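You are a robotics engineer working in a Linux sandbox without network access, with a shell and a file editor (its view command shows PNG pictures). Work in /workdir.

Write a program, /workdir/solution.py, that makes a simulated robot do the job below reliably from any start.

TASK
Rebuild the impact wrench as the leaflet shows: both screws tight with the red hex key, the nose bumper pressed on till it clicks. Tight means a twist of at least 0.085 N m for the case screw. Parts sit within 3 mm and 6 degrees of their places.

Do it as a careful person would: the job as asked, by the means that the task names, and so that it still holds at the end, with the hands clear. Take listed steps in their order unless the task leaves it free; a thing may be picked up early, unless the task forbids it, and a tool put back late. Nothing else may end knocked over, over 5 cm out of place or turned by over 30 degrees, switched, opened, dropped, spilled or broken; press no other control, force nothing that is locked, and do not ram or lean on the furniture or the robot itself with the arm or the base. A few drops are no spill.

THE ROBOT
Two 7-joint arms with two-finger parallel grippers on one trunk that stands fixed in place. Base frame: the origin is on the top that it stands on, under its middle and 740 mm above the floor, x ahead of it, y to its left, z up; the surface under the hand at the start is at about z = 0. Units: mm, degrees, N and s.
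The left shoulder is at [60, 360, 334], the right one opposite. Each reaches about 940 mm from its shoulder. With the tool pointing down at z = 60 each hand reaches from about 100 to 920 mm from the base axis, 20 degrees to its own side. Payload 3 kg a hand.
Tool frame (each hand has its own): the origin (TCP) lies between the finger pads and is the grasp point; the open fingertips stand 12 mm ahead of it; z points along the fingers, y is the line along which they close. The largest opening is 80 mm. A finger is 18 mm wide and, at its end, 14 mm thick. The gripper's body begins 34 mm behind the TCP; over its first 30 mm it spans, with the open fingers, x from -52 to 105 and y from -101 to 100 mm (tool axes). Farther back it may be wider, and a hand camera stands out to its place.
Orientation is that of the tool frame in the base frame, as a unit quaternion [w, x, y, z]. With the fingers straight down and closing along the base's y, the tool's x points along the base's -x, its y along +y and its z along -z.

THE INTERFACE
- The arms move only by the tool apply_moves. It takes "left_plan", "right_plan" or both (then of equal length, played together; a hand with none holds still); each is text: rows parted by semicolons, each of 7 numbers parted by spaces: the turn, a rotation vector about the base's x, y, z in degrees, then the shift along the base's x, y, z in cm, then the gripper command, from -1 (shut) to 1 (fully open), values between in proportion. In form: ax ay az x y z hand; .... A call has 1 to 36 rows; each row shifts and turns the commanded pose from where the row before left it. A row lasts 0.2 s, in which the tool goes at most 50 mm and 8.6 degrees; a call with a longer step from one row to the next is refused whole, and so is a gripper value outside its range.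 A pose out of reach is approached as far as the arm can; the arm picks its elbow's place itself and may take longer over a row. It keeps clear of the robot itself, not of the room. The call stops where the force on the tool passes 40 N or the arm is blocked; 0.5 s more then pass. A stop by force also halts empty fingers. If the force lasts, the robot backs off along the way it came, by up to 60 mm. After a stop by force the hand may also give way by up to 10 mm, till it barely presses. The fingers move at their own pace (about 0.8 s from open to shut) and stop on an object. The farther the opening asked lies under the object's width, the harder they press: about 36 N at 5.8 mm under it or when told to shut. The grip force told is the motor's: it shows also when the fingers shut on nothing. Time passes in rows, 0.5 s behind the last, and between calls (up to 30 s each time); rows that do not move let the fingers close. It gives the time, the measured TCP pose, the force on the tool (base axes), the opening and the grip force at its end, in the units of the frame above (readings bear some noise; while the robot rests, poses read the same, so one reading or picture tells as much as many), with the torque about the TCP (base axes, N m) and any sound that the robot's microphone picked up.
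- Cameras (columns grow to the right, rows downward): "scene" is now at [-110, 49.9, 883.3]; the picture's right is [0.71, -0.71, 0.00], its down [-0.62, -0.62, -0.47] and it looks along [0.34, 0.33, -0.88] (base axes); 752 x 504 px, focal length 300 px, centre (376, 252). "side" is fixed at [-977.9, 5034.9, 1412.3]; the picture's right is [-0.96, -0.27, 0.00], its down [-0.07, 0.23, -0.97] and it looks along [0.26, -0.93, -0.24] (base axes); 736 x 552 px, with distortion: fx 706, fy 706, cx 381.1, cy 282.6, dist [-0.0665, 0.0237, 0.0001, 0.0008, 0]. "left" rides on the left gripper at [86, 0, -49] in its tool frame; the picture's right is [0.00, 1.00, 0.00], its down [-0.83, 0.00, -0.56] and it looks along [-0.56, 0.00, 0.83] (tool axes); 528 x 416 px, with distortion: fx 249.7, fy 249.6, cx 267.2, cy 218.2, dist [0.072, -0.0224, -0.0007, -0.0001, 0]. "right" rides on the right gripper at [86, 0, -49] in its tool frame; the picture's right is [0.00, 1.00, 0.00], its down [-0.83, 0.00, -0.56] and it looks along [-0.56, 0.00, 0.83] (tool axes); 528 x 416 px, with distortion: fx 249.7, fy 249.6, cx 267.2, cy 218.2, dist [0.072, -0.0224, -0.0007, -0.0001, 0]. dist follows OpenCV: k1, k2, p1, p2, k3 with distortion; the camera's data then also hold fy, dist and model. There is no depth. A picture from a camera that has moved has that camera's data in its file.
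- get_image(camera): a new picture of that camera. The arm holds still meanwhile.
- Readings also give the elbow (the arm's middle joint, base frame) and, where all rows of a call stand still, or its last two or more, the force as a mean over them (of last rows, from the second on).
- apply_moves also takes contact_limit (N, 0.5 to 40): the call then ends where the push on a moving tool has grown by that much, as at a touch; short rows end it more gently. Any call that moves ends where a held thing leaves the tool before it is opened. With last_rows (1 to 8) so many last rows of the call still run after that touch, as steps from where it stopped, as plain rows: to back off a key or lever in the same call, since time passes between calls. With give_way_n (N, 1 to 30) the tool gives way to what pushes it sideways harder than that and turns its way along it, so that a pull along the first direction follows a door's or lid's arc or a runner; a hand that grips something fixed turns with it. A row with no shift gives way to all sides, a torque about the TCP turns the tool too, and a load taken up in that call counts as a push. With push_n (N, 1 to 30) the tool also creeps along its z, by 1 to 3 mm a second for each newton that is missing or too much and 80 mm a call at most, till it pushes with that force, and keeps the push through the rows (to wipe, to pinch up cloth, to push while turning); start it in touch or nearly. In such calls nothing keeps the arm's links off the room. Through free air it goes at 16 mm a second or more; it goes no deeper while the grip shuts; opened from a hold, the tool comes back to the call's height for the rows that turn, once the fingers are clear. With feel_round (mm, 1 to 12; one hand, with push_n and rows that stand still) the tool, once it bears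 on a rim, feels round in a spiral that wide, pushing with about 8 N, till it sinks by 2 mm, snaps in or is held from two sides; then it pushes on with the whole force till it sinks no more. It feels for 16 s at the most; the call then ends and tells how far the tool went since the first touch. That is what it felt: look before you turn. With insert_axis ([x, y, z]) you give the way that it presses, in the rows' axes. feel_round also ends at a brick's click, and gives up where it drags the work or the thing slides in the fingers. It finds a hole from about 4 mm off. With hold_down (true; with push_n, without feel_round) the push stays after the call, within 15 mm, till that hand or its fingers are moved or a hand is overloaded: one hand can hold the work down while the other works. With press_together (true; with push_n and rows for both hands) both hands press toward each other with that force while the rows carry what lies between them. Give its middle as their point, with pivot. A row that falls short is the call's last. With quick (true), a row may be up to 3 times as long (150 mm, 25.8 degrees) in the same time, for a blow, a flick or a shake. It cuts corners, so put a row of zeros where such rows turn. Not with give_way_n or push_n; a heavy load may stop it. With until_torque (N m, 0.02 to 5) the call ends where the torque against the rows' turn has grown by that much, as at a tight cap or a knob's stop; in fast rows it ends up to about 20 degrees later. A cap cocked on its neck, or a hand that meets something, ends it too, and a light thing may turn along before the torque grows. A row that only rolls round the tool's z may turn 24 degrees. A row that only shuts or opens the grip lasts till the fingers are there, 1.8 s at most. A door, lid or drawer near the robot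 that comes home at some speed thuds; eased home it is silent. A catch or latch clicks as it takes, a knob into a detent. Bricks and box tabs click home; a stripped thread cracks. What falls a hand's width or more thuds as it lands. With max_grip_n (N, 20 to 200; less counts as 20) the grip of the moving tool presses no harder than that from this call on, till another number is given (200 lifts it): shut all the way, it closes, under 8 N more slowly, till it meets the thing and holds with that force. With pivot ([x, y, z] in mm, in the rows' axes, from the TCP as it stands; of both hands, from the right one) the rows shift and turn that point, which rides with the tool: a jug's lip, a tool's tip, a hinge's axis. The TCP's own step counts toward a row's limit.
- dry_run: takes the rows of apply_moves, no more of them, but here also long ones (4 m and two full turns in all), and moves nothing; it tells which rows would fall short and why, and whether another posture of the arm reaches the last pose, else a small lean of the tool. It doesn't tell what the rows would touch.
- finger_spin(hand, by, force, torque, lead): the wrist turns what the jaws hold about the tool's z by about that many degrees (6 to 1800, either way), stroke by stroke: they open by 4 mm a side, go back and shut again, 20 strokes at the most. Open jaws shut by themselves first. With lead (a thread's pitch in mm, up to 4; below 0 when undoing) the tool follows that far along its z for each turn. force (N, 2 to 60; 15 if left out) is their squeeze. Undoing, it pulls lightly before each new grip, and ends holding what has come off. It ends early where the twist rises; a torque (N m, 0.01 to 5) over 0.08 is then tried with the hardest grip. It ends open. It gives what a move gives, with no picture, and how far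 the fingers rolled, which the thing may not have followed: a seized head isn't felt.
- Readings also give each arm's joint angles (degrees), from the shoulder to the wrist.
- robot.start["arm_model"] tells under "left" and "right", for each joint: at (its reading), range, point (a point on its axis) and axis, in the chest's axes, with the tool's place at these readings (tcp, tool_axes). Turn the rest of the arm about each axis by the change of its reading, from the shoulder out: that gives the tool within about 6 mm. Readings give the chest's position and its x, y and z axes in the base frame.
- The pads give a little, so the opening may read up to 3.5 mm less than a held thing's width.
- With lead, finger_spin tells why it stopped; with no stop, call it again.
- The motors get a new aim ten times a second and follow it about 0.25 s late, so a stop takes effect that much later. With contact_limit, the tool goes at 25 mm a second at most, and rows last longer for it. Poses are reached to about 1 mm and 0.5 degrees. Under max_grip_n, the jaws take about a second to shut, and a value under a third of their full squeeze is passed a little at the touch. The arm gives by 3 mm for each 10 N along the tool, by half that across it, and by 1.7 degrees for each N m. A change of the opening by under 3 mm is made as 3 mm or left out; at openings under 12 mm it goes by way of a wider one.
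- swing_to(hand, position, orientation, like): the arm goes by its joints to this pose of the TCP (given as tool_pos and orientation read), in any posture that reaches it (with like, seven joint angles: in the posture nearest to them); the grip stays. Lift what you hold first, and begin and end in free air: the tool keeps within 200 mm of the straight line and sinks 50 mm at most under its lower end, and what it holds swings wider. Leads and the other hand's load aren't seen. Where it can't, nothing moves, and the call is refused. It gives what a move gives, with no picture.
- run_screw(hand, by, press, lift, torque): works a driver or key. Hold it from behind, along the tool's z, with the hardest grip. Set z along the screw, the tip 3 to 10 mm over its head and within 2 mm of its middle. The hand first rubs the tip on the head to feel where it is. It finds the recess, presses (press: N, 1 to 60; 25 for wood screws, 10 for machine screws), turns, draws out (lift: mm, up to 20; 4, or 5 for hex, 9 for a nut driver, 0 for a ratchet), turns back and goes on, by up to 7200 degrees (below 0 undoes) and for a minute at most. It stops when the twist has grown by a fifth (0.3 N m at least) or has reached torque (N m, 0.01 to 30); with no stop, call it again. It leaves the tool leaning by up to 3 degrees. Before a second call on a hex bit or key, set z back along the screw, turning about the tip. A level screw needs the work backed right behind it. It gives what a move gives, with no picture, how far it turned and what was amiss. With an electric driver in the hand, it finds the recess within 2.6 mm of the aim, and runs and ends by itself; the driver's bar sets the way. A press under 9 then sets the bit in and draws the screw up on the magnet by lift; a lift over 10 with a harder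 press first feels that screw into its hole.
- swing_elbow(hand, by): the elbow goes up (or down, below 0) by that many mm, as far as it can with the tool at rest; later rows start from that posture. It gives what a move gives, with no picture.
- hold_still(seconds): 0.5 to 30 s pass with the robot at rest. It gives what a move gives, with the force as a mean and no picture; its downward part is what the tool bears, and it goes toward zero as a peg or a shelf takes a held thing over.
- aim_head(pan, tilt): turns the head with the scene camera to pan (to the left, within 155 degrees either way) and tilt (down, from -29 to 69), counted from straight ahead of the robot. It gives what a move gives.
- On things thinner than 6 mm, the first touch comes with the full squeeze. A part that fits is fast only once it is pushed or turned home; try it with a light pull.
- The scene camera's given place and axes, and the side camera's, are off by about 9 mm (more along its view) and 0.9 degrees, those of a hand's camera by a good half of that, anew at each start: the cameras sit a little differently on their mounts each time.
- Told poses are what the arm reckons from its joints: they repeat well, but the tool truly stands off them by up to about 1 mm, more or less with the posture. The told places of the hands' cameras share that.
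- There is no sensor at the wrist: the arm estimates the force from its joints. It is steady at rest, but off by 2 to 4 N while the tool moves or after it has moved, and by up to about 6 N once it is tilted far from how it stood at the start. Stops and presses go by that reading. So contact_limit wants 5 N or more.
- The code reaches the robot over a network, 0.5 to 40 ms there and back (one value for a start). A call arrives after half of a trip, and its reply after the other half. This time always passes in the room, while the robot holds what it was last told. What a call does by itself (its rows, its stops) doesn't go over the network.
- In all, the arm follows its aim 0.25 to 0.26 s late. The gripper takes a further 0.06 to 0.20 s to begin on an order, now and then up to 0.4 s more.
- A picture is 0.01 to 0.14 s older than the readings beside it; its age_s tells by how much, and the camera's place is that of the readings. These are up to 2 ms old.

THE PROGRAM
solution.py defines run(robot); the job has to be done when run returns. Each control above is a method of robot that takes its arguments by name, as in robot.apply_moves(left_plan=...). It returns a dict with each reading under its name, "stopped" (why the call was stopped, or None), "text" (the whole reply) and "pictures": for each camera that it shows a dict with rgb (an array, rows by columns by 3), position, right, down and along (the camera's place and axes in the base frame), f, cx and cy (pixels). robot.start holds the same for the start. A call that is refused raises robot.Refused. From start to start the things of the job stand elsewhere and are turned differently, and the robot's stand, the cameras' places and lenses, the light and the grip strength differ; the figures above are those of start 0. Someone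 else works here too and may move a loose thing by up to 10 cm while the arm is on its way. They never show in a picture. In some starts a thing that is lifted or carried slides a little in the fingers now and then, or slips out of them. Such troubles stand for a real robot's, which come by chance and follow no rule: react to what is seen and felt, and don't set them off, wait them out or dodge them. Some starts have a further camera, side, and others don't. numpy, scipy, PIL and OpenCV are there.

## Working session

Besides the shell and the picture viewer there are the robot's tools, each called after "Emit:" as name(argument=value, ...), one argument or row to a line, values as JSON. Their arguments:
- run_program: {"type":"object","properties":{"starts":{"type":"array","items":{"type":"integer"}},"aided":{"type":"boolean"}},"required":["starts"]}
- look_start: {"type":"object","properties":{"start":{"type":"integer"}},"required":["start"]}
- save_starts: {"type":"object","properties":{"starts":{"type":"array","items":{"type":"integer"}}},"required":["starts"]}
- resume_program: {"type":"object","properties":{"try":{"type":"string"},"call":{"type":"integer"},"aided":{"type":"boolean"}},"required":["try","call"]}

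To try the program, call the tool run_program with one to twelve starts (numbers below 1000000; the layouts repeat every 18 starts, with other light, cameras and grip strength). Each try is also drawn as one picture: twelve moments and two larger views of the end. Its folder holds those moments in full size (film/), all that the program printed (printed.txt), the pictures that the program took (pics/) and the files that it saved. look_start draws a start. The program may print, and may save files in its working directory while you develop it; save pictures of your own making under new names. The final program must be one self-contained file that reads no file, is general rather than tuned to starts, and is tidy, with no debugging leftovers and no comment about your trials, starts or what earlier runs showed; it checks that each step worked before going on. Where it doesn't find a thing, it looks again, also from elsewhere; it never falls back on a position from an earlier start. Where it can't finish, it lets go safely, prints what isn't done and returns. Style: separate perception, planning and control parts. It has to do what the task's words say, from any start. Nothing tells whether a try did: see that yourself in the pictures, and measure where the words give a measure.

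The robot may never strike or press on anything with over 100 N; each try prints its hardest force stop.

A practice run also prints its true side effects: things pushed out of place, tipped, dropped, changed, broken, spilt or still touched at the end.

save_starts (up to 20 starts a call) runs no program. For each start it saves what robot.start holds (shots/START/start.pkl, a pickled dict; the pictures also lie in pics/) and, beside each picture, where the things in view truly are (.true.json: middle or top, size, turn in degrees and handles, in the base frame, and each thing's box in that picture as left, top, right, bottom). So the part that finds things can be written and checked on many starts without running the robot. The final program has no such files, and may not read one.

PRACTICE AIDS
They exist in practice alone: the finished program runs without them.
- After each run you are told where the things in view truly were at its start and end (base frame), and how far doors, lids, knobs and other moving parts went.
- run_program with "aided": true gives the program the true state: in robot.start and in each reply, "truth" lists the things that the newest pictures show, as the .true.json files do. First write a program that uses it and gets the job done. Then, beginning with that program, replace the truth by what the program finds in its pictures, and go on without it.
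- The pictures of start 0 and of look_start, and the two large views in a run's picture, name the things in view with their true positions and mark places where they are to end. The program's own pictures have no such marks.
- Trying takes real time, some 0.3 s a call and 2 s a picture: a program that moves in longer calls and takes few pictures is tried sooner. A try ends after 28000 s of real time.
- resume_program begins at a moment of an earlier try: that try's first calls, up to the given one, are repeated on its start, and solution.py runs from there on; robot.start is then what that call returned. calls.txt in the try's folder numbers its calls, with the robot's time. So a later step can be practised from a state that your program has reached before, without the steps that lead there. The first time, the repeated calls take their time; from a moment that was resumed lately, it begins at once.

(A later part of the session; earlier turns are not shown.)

```bash
cd /workdir; ls; ls src dev | head -150; wc -l src/*
```

```text
dev
m.png
m0.png
m1.png
m2.png
pics
runs
shots
solution.py
src
start0
dev:
ayaw.py
ayaw2.py
bundle.py
cal2.pkl
crop.py
d_plan_old.py
depth.py
det10.pkl
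dims.py
e1.py
e10.py
e11.py
e12.py
e13.py
e14.py
e15.py
e16.py
e2.py
e3.py
e4.py
e5.py
e6.py
e7.py
e8.py
e9.py
ed.py
final.sh
ins.py
ins2.py
kin0.py
kl.sh
kl2.sh
lg.sh
lib0.py
mk.sh
mont.py
mounts.pkl
off.py
padcal.pkl
pre.py
res.py
rs.py
rs2.pkl
rs2.py
rs3.py
rs4.py
rs5.py
rs6.pkl
rs6.py
rs7.py
sh1.py
show.py
side.py
side2.py
side3.py
side4.py
side5.py
slides.py
slips.py
src_v1
src_v10
src_v11
src_v12
src_v13
src_v14
src_v2
src_v3
src_v4
src_v5
src_v6
src_v7
src_v8
src_v9
stub.py
t10.py
t11.py
t12.py
t13.py
t14.py
t15.py
t16.py
t17.py
t18.py
t19.py
t20.py
t21.py
t22.py
t23.py
t24.py
t25.py
t26.py
t27.py
t28.py
t29.py
t3.py
t30.py
t31.py
t32.py
t33.py
t34.py
t35.py
t36.py
t37.py
t4.py
t40.py
t41.py
t42.py
t43.py
t44.py
t45.py
t46.py
t5.py
t50.py
t51.py
t52.py
t53.py
t54.py
t55.py
t56.py
t57.py
t58.py
t6.py
t60.py
t61.py
t62.py
t63.py
t64.py
t65.py
t66.py
t67.py
t7.py
t8.py
t9.py
t_kin.py
t_kin2.py
tr.py
trace.py
unused.py
vis.py
vis2.py
w1.py
x_aided.py
x_cut.py
x_cut2.py
x_cut3.py
x_cut4.py
x_drop.py
x_fall.py
x_jolt.py
   105 src/a_head.py
   299 src/b_parts.py
   185 src/b_shapes.py
   210 src/c_eyes.py
   297 src/c_vision.py
   818 src/d_plan.py
   144 src/e_ctrl.py
   594 src/f_work.py
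  2652 total
```

```bash
cd /workdir; cat src/f_work.py
```

```text
class Mover:
    """Moves the arms through the air, and takes things and puts them down."""

    def __init__(self, robot):
        self.link = Link(robot)
        self.hands = {side: Hand(self.link, side) for side in OTHER}
        self.bench = Bench()
        self.planner = Planner(self.hands, self.bench)
        self.eyes = Eyes(self.link, self.bench)

    def travel(self, hand, joints, tool=None):
        """Take an arm to a posture. Where it can, it carries its load there upright and slowly."""
        way = self.planner.way(hand, joints)
        level = hand.load and self.planner.level_way(hand, way)
        if level and hand.can_glide(*level):
            if hand.glide(*level, step=30)["stopped"]:
                raise Trouble(f"the {hand.side} arm was stopped on its way")
            way = self.planner.way(hand, joints)
        for stop in way[:-1]:
            hand.swing(stop)
        hand.swing(way[-1], tool)

    def park(self, hand, joints=ArmPlanner.PARKS[0]):
        if np.abs(hand.joints - joints).max() > 10:
            self.travel(hand, joints)

    def go(self, reach):
        self.park(self.hands[OTHER[reach.side]], reach.park)
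        self.travel(self.hands[reach.side], reach.joints, reach.hover)

    def rise(self, hand, height):
        """Go up till the fingers, or what they hold, are at that height, or as far as the arm can."""
        lowest = hand.held_pose[2, 3] if hand.load else hand.pose[2, 3] - FINGERTIP
        targets = [raised(hand.pose, share * (height - lowest)) for share in (1, 0.7, 0.4, 0.2)]
        for target in targets if height > lowest + 5 else []:
            if hand.can_glide(target):
                hand.glide(target)
                return

    def inspect(self, hand, thing):
        """Look at a loose thing from above, if the arm can. Whether it is still there."""
        for distance, slant in ((200, 10), (200, 30), (280, 20)):
            reach = self.planner.looking(hand.side, thing.pose[:3, 3], distance + thing.kind.height, slant)
            if reach:
                self.go(reach)
                return self.eyes.find(hand, thing, others=True)
        return True

    def grasp(self, thing, reach):
        """Try one grip. Whether the thing is now held; it is not if it was not where it was thought to be."""
        hand, kind = self.hands[reach.side], thing.kind
        grip = inverse(thing.pose) @ reach.tool
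        camera_looks_flat = (reach.tool @ MOUNT)[2, 2] > -0.7
        if camera_looks_flat and not self.inspect(hand, thing):
            return False
        self.go(reach)
        hand.set_fingers(kind.opening)
        for close in (False, True):
            if close:
                hand.glide(backed_off(thing.pose @ grip, kind.close_look))
            there = self.eyes.find(hand, thing, others=not close)
            tool = thing.pose @ grip
            cost = self.planner.hand_cost([tool, backed_off(tool, 35)], kind.opening, self.bench.room(thing), 1.5)
            if not there or cost is None or length(turn_between(tool, reach.tool)) > 25:
                self.rise(hand, 120)
                return False
        if not hand.can_glide(tool):
            self.rise(hand, 120)
            raise Trouble("the grip is out of reach")
        if not hand.glide(tool, step=5, contact_limit=8)["stopped"]:
            hand.settle(tool)
            if hand.shut_on(thing):
                self.bench.things.remove(thing)
                self.bench.carried.add(kind.part)
                hand.glide(raised(hand.pose, kind.sunk + 5), step=10)
                self.rise(hand, max(120, self.bench.height_at(thing.pose) + 15))
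                return True
        hand.glide(backed_off(tool, kind.close_look))
        self.rise(hand, 120)
        raise Trouble(f"the fingers did not get round the {kind.name}")

    def take(self, thing, seat=None):
        """Take a thing, if need be after getting it, or what is in the way, to a free place. Gives the hand."""
        failed = []
        for _ in range(10):
            if thing not in self.bench.things:
                raise Gone(thing.kind, thing.pose)
            reach = self.planner.taking(thing, seat, failed)
            if reach is None:
                self.make_room(thing, seat, failed)
                continue
            try:
                if self.grasp(thing, reach):
                    return self.hands[reach.side]
            except Trouble:
                failed.append(reach)
        raise Trouble(f"could not take the {thing.kind.name}")

    def make_room(self, thing, seat, failed):
        """Move a thing that cannot be taken for its seat, or else what is in the way of that, to a free place."""
        if seat and thing.kind not in (WASHER, SCREW) and self.planner.taking(thing, None, failed):
            return self.set_down(self.take(thing), seat)
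        blocker = self.planner.blocker(thing, failed)
        if blocker is None:
            return self.shove(thing)
        self.set_down(self.take(blocker), None)

    def shove(self, thing):
        """Push or lift a thing that no hand can take to where it has more room. It then has to be found again."""
        plans = ((shift, lift, self.planner.shoving(thing, shift, lift))
                 for lift in ((0, 60) if thing.kind.fallen else (0,)) for shift in self.planner.shoves(thing, lift))
        for shift, lift, reach in islice((plan for plan in plans if plan[2]), 3):
            hand, way = self.hands[reach.side], stroke(reach.tool, shift, lift)
            gap = thing.kind.opening if lift else 0
            self.go(reach)
            hand.set_fingers(gap)
            if hand.can_glide(reach.tool, *way):
                self.bench.disturb(thing)
                if not hand.glide(reach.tool, step=5, contact_limit=8)["stopped"]:
                    hand.set_fingers(0)
                    hand.glide(*way, step=5, contact_limit=12)
                    hand.set_fingers(gap)
                hand.glide(backed_off(hand.pose, 70), step=10)
                raise Gone(thing.kind, shifted(thing.pose, shift))
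        self.rake(thing)

    def rake(self, thing):
        """Slide a thing out of a corner that is too tight for the fingers, with the tip of the key."""
        keys = [key for key in self.bench.loose(KEY) if key is not thing]
        for key, shift in product(keys, self.planner.shoves(thing)):
            seat = self.planner.raking(thing, shift)
            if seat and self.planner.taking(key, seat):
                hand = self.take_upright(key, seat)
                tool = self.eyes.aim(hand, self.bring(hand, seat), None)
                self.bench.disturb(thing)
                hand.glide(raised(tool, seat.entry), step=8)
                hand.glide(tool, step=2.5, contact_limit=12)
                hand.glide(shifted(hand.pose, shift), step=4, contact_limit=15)
                self.rise(hand, 120)
                self.put_back()
                raise Gone(thing.kind, shifted(thing.pose, shift / 2))
        self.bench.doubt(thing)
        raise Trouble(f"there is no room for the hand round the {thing.kind.name}")

    def bring(self, hand, seat):
        """Carry the held thing to above its seat. Gives the pose that it is to have there."""
        failed = []
        for _ in range(5):
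            placing = partial(self.planner.placing, hand.side, hand.load.thing, hand.load.grip, seat)
            reach = placing(failed) or failed and placing()
            if not reach:
                break
            with suppress(Trouble):
                self.go(reach)
                if hand.can_glide(reach.tool):
                    return reach.tool @ inverse(hand.load.grip)
                hand.planner.barred.append(reach.joints)
            failed.append(reach)
        raise Trouble(f"could not bring the {hand.load.kind.name} to its place")

    def line_up(self, hand, seat):
        """Hold the thing just over its seat, going by what the camera sees. Gives the tool's pose at the seat."""
        for _ in range(3):
            goal, grip = self.bring(hand, seat), hand.load.grip
            target = self.eyes.aim(hand, goal, seat.landmark)
            if length(turn_between(grip, hand.load.grip)) < 5:
                hand.glide(raised(target, seat.entry + 5), step=10)
                target = self.eyes.aim(hand, goal, seat.landmark)
            if length(turn_between(grip, hand.load.grip)) < 5:
                hand.glide(raised(target, seat.entry + 3))
                hand.settle(raised(target, seat.entry + 3))
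                return target
            self.rise(hand, seat.pose[2, 3] + seat.top + 20)
        raise Trouble(f"the {hand.load.kind.name} keeps turning in the fingers")

    def draw_out(self, hand, seat):
        """Lift the held thing clear of its seat, unless it sticks. Look whether a long one has been levered round."""
        lift = max(0, seat.pose[2, 3] + seat.entry + 6 - hand.held_pose[2, 3])
        if hand.glide(raised(hand.pose, lift), step=6)["stopped"]:
            raise Gone(self.let_go(hand, hand.held_pose).kind, seat.pose)
        views = []
        for _ in range(3 if hand.load.kind in (SCREW, KEY) else 0):
            self.rise(hand, hand.held_pose[2, 3] + 25)
            views.append(self.eyes.look(hand))
        if views:
            self.eyes.refind_grip(views, hand)
        self.rise(hand, seat.pose[2, 3] + seat.top + 10)

    def is_home(self, hand, depth):
        """Whether the held thing has gone down to a depth. It may have slid in the fingers on the way."""
        if hand.held_pose[2, 3] - depth > 3.5:
            self.eyes.correct_grip(self.eyes.look(hand), hand)
        return -5 < hand.held_pose[2, 3] - depth < 3.5

    def insert(self, hand, seat):
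        """Lower the held thing into its seat, slowly where it may touch. Gives its pose there."""
        depth = seat.pose[2, 3]
        for _ in range(3):
            mouth = target = self.line_up(hand, seat)
            if seat.ends:
                foot = (mouth @ inverse(hand.load.grip))[:3, 3]
                miss = min(moved(self.bench.plate, seat.ends) - foot, key=length) * (1, 1, 0)
                target = shifted(mouth, miss * min(1, 4 / length(miss)))
            hand.glide(raised(mouth, max(seat.entry - 4, 4)), raised(target, 4), raised(target, -3),
                       step=(1.3, 2.5, 1.0), contact_limit=6)
            if hand.held_pose[2, 3] - depth > 2:
                hand.play(np.zeros((5, 6)), push_n=7, insert_axis=[0, 0, -1])
            if not self.is_home(hand, depth):
                hand.play(np.zeros((3, 6)), push_n=10, feel_round=3, insert_axis=[0, 0, -1])
            if self.is_home(hand, depth):
                return standing((*hand.held_pose[:2, 3], depth), yaw_of(hand.held_pose))
            self.draw_out(hand, seat)
        raise Trouble(f"the {hand.load.kind.name} does not go in")

    def let_go(self, hand, where):
        """Open the fingers and lift them clear. Gives the thing that they held."""
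        thing, hand.load = hand.load.thing, None
        thing.pose = where
        hand.set_fingers(thing.kind.release)
        hand.glide(raised(hand.pose, 15), step=8)
        self.rise(hand, max(125, self.bench.height_at(where) + 25, where[2, 3] + thing.kind.height + 25))
        return thing

    def put(self, hand, seat):
        """Leave the held thing loose at a place on the bench or in its holder."""
        thing = self.let_go(hand, self.insert(hand, seat))
        self.bench.things.append(thing)
        if not self.eyes.find(hand, thing):
            raise Gone(thing.kind, thing.pose)

    def spare_seat(self, hand, then=None):
        seat = self.planner.spare_seat(hand, then)
        if seat is None:
            raise Trouble(f"there is no free place for the {hand.load.kind.name}")
        return seat

    def set_down(self, hand, then):
        self.put(hand, self.spare_seat(hand, then))

    def lay_down(self, hand):
        """Lower the held thing, however it lies in the fingers, till it meets a free place of the bench."""
        kind = hand.load.kind
        for seat in self.planner.free_places(hand.side, hand.load.thing):
            reach = self.planner.hovering([hand.side], raised(seat.pose, kind.height + 40))
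            if reach:
                self.go(reach)
                hand.glide(raised(reach.tool, FINGERTIP - reach.tool[2, 3]), step=3, contact_limit=6)
                self.let_go(hand, seat.pose)
                raise Gone(kind, seat.pose)

    def pass_over(self, giver):
        """Hand a fallen part to the other hand, which takes it by its top. Gives that hand."""
        kind, taker = giver.load.kind, self.hands[OTHER[giver.side]]
        give = self.planner.meeting(giver.side, kind, giver.load.grip)
        if give is None:
            raise Trouble("the hands cannot meet")
        take = give.partner
        self.go(give)
        self.travel(taker, take.joints, take.hover)
        taker.set_fingers(kind.part.opening)
        passed = Thing(kind.part, giver.held_pose @ kind.shape.rest)
        stopped = taker.glide(backed_off(take.tool, 40), take.tool, step=(20, 5), contact_limit=8)["stopped"]
        if stopped or not taker.shut_on(passed):
            taker.glide(take.hover)
            raise Trouble(f"the {kind.name} could not be passed on")
        passed.pose, giver.load = None, None
        giver.set_fingers(kind.opening)
        giver.glide(backed_off(giver.pose, 90), step=10)
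        return taker

    def stand_up(self, hand):
        """Turn a fallen part upright with the hand that holds it, and lower it to a free place. Gives that place."""
        reach = self.planner.righting(hand.side, hand.load.kind, hand.load.grip)
        if reach is None:
            raise Trouble(f"the {hand.load.kind.name} cannot be stood up")
        self.go(reach)
        hand.glide(raised(reach.tool, 25))
        hand.glide(reach.tool, step=2.5, contact_limit=8)
        return standing((*hand.held_pose[:2, 3], 0))

    def take_upright(self, thing, seat):
        """Get a part upright into a hand. If it had fallen and that grip won't do, stand it on a free place first."""
        hand = self.take(thing, seat)
        if not thing.kind.fallen:
            return hand
        if thing.kind.handy:
            where = self.stand_up(hand)
        else:
            hand = self.pass_over(hand)
            if (thing.kind.period or not thing.kind.part.period) and self.planner.can_place(hand, seat):
                return hand
            where = self.insert(hand, self.spare_seat(hand, seat))
        raise Gone(self.let_go(hand, where).kind, where)

    def put_back(self):
        """Leave what the hands hold where it was taken from, or else at another free place."""
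        for hand in self.hands.values():
            with suppress(Trouble):
                if hand.load and hand.load.thing.pose is not None:
                    self.put(hand, self.planner.home_seat(hand.load.thing))
            with suppress(Trouble):
                if hand.load:
                    self.set_down(hand, None)
            if hand.load:
                self.lay_down(hand)


class Worker(Mover):
    """Does the steps of the job."""

    SPOTS = [("left", 400, 400), ("left", 390, 100), ("left", 190, -60), ("left", 270, -330),
             ("right", 400, -280), ("right", 380, -20), ("right", 180, 150), ("right", 280, 400)]
    OUTSKIRTS = [("left", 300, 620), ("left", 600, 480), ("left", 100, 100), ("right", 600, -450), ("right", 330, -560)]
    TWIST = 0.15

    def __init__(self, robot):
        super().__init__(robot)
        self.key_home = KEY_HOME

    def views_of(self, spots, slant=0):
        """Pictures of places on the bench, from high above."""
        views = []
        for side, x, y in spots:
            hand, reach = self.hands[side], self.planner.looking(side, (x, y, 0), 340, slant)
            if reach:
                self.go(reach)
                if hand.gap < 70:
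                    hand.set_fingers(80)
                views.append(self.eyes.look(hand))
        return views

    def calibrate(self, hand):
        """Picture the plate from three sides, turning only the last joint, to true the hand's camera."""
        for height in (110, 135):
            reach = self.planner.hovering([hand.side], raised(self.bench.plate, height))
            if reach:
                self.park(self.hands[OTHER[hand.side]], reach.park)
                views = []
                for roll in sorted((-160, -45, 75), reverse=hand.joints[6] > -45):
                    self.travel(hand, np.r_[reach.joints[:6], roll])
                    views.append(self.eyes.look(hand))
                if self.eyes.true_camera(views):
                    return
        raise Trouble(f"the {hand.side} camera does not show the motor's plate well")

    def survey(self):
        """Learn how the cameras sit and where all things are."""
        views = self.views_of(self.SPOTS)
        for camera in self.eyes.cameras.values():
            self.eyes.place_camera([view for view in views if view.source is camera])
        if not self.eyes.find_fixtures(views):
            views += self.views_of(self.SPOTS, slant=20)
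            if not self.eyes.find_fixtures(views):
                raise Trouble("the jig, the rack or the leaflet is not to be seen")
        for side in ("right", "left"):
            self.calibrate(self.hands[side])
        self.eyes.take_stock(views)
        self.search()
        rack_yaw = yaw_of(self.bench.fixtures[RACK])
        for washer in self.bench.loose(WASHER):
            self.bench.fixtures[STAND] = standing((*washer.pose[:2, 3], 0), rack_yaw)
        for key in self.bench.loose(KEY):
            self.key_home = replace(KEY_HOME, pose=standing(KEY_HOLE, yaw_of(key.pose) - rack_yaw))

    def look_round(self, place, slant=0):
        """Take stock of the bench round a place."""
        sides = sorted(self.hands, key=lambda side: self.planner.bias(side, place))
        for slant, side in product((slant, 25, 40), sides):
            views = self.views_of([(side, *place[:2, 3])], slant)
            if views:
                return self.eyes.take_stock(views)
        return []

    def look_over(self, spots, slant):
        """Take stock from pictures of many places: together, then one by one, as some may not show what others do."""
        views = self.views_of(spots, slant)
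        leads = self.eyes.take_stock(views)
        for view in views:
            if self.bench.missing():
                leads += self.eyes.take_stock([view])
        return leads

    def search(self, place=None):
        """Look for the parts that are missing: round the place where one was last, then all over the bench."""
        rounds = [partial(self.look_round, place)] if place is not None else []
        rounds += [partial(self.look_over, spots, slant)
                   for spots, slant in ((self.SPOTS, 0), (self.OUTSKIRTS, 10), (self.SPOTS, 20))]
        for look in rounds:
            for lead in look()[:2] if self.bench.missing() else []:
                if self.bench.missing():
                    self.look_round(lead, 10)
        if self.bench.missing():
            self.bench.doubted.clear()

    def fetch(self, kind, seat):
        """Have a part of a kind in a grip that suits a seat. Gives the hand."""
        for hand in self.hands.values():
            if hand.load and hand.load.kind is kind and self.planner.can_place(hand, seat):
                return hand
        self.put_back()
        if not self.bench.loose(kind):
            self.search()
        thing = min(self.bench.loose(kind), key=lambda thing: apart(thing.pose, seat.pose), default=None)
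        if thing is None:
            raise Trouble(f"the {kind.name} is not to be seen")
        return self.take_upright(thing, seat)

    def confirm(self, hand, kind, where):
        """Look, from several sides if need be, whether a part sits at a pose. If so, gives it as a fitted thing."""
        seen = self.eyes.seated(hand, kind, where)
        for bearing in (90, 210):
            reach = seen is None and self.planner.looking(hand.side, where[:3, 3], kind.height + 190, 30,
                                                          yaw_of(hand.pose) + bearing + np.array([0, -30, 30]))
            if reach:
                self.go(reach)
                seen = self.eyes.seated(hand, kind, where)
        if seen is None:
            return None
        self.bench.things.append(Thing(kind, seen, fitted=True))
        return self.bench.things[-1]

    def leave_seated(self, hand, seat, where):
        """Let go of a part in its seat, and make sure that it sits there. Gives the part."""
        kind = self.let_go(hand, where).kind
        thing = self.confirm(hand, kind, raised(where, -seat.drop))
        if thing is None:
            raise Gone(kind, where)
        return thing

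    def fit(self, kind, seat):
        """Put a part in its seat, unless it has got there by itself. If it sits askew, put it in once more."""
        seat = self.bench.resolve(seat)
        hand = self.hands["left" if seat.pose[1, 3] > 0 else "right"]
        thing = kind in self.bench.missing() and self.confirm(hand, kind, raised(seat.pose, -seat.drop))
        for _ in range(2):
            if thing and seat.admits(thing.pose):
                return
            if thing:
                thing.fitted = False
            hand = self.fetch(kind, seat)
            thing = self.leave_seated(hand, seat, self.insert(hand, seat))

    def hover_over(self, where):
        """Hold a hand over the nose, its fingers as far apart as the bumper's rim. Gives the hand and its pose."""
        reach = self.planner.hovering(list(OTHER), where, 45)
        if reach is None:
            raise Trouble("the nose is out of reach")
        self.go(reach)
        self.hands[reach.side].set_fingers(BUMPER.width - 8)
        return self.hands[reach.side], reach.tool

    @staticmethod
    def jog(hand, grip, goal, width):
        """Lower the fingers round a part that stands on the motor, and slide or turn it a little."""
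        hand.set_fingers(width + 20)
        if not hand.glide(raised(grip, 15), grip, step=4, contact_limit=8)["stopped"]:
            hand.set_fingers(width - 3.6)
            hand.glide(goal, step=2)
            hand.set_fingers(width + 20)
        hand.glide(raised(hand.pose, 20))

    def true_case(self):
        """Look at the loose case from above, and move it back if its ears are off the holes. Gives the hand."""
        case, place = next(thing for thing in self.bench.fitted() if thing.kind is CASE), self.bench.plate @ CASE_PLACE
        for height in (135, 140, 130, 150):
            hand, above = self.hover_over(raised(place, height))
            if not self.eyes.follow(hand, case):
                continue
            goal = standing(place[:3, 3], yaw_of(case.pose) - wrapped(yaw_of(case.pose) - yaw_of(place), 180))
            if max(apart(case.pose @ ear.pose, goal @ ear.pose) for ear in SCREW_SEATS) < 2.5:
                return hand
            grip = pointing_down(moved(case.pose, (0, 0, CASE.floor + FINGERTIP)), yaw_of(above))
            self.jog(hand, grip, goal @ inverse(case.pose) @ grip, CASE.width)
        raise Trouble("the case is not seen to stand over its holes")

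    def fit_screw(self, seat):
        """Have a screw in an ear of the case. It is in its hole only if the case still stands true."""
        for _ in range(3):
            hand, ear = self.true_case(), self.bench.resolve(seat)
            if SCREW in self.bench.missing() and self.confirm(hand, SCREW, raised(ear.pose, -ear.drop)):
                return
            hand = self.fetch(SCREW, ear)
            self.let_go(hand, self.insert(hand, ear))
        raise Trouble("a screw does not stay in its hole")

    def tighten(self, seat):
        """Turn a screw in with the key till the twist has risen twice in a row: a jam can feel like a tight screw."""
        seat, stops, idle = self.bench.resolve(seat), 0, 0
        for _ in range(30):
            hand = self.fetch(KEY, seat)
            self.line_up(hand, seat)
            reply = hand.call("run_screw", hand=hand.side, by=4000, press=10, lift=5, torque=self.TWIST)
            end = hand.pose
            hand.glide(backed_off(end, 10), step=4)
            self.draw_out(hand, seat)
            tip, why = end @ inverse(hand.load.grip), reply["stopped"] or ""
            if "no room" in why:
                seat = replace(seat, cramped=hand.side)
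            stops, idle = (0, 0) if reply.get("turned", 0) > 100 else (stops, idle + 1)
            if "twist" in why and 6 < seat.pose[2, 3] - tip[2, 3] < 17 and apart(tip, seat.pose) < 8:
                stops += 1
            if stops == 2:
                return
            if idle == 7:
                break
        raise Trouble("a screw does not come tight")

    def return_key(self):
        seat = self.bench.resolve(self.key_home)
        if not any(key.kind is KEY and apart(key.pose, seat.pose) < 10 for key in self.bench.loose()):
            self.put(self.fetch(KEY, seat), seat)

    def press_bumper(self):
        """Put the bumper over the nose, and press on its rim with the fingertips, harder each time, till it clicks."""
        seat = self.bench.resolve(NOSE)
        if BUMPER not in self.bench.missing():
            hand = self.fetch(BUMPER, seat)
            self.link.sounds.clear()
            self.let_go(hand, self.insert(hand, seat))
        hand, tool = self.hover_over(raised(seat.pose, 60))
        above = self.eyes.drift(self.eyes.look(hand), seat.landmark, [(BUMPER.shape, seat.pose)]) @ tool
        rim = raised(above, BUMPER.height + FINGERTIP - 60)
        hand.glide(raised(rim, 14), raised(rim, -3), step=(10, 1.2), contact_limit=6)
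        for force in (16, 22, 29):
            if not self.link.clicked:
                hand.play(np.zeros((8, 6)), push_n=force)
        if not self.link.clicked:
            hand.glide(raised(rim, -14), step=0.5, contact_limit=36)
        hand.glide(above, step=10)
        if not (self.link.clicked and self.confirm(hand, BUMPER, seat.pose)):
            raise Trouble("the nose bumper does not click on")

    def true_anvil(self):
        """The anvil spins freely in the case. If the work has jogged it round, turn it back by its square drive."""
        place = self.bench.plate @ ANVIL_PLACE
        for height in (70, 75, 65, 85):
            hand, above = self.hover_over(raised(place, height))
            seen = self.eyes.drive(hand, place)
            if seen is None:
                continue
            turn = wrapped(yaw_of(seen) - yaw_of(place), 90)
            if abs(turn) < 4:
                return
            grip = pointing_down((*seen[:2, 3], place[2, 3] + ANVIL.height + 1), yaw_of(above) + turn)
            self.jog(hand, grip, pointing_down(grip[:3, 3], yaw_of(above)), DRIVE_WIDTH)
        raise Trouble("the anvil is not seen to be turned as the leaflet shows")

    def persist(self, step):
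        """Do a step. After a mishap, put things in order and do it again."""
        mishap = None
        for _ in range(16):
            try:
                if isinstance(mishap, Gone):
                    for hand in self.hands.values():
                        self.rise(hand, 130)
                    self.search(mishap.place)
                elif mishap:
                    self.put_back()
                return step()
            except (Gone, Trouble) as error:
                mishap = error
        raise Trouble(str(mishap))

    def withdraw(self):
        """Let go of what is still held, and lift the hands clear."""
        for move in (self.put_back, *(partial(self.rise, hand, 330) for hand in self.hands.values())):
            try:
                move()
            except (Gone, Trouble) as error:
                print(f"While leaving: {error}")

    def steps(self):
        """The job, as words and what does them."""
        return [("find the parts", self.survey),
                *((f"fit a {kind.name}", partial(self.fit, kind, seat)) for kind, seat in ASSEMBLY),
                *(("fit a case screw", partial(self.fit_screw, seat)) for seat in SCREW_SEATS),
                *(("tighten a case screw", partial(self.tighten, seat)) for seat in SCREW_HEADS),
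                ("put the key back", self.return_key),
                ("press the nose bumper on", self.press_bumper),
                ("check the anvil", self.true_anvil)]


def run(robot):
    worker = Worker(robot)
    steps = worker.steps()
    try:
        while steps:
            worker.persist(steps[0][1])
            steps.pop(0)
    except Trouble as trouble:
        print(f"Stopped because {trouble}. Not done: {'; '.join(words for words, _ in steps)}.")
    worker.withdraw()
```

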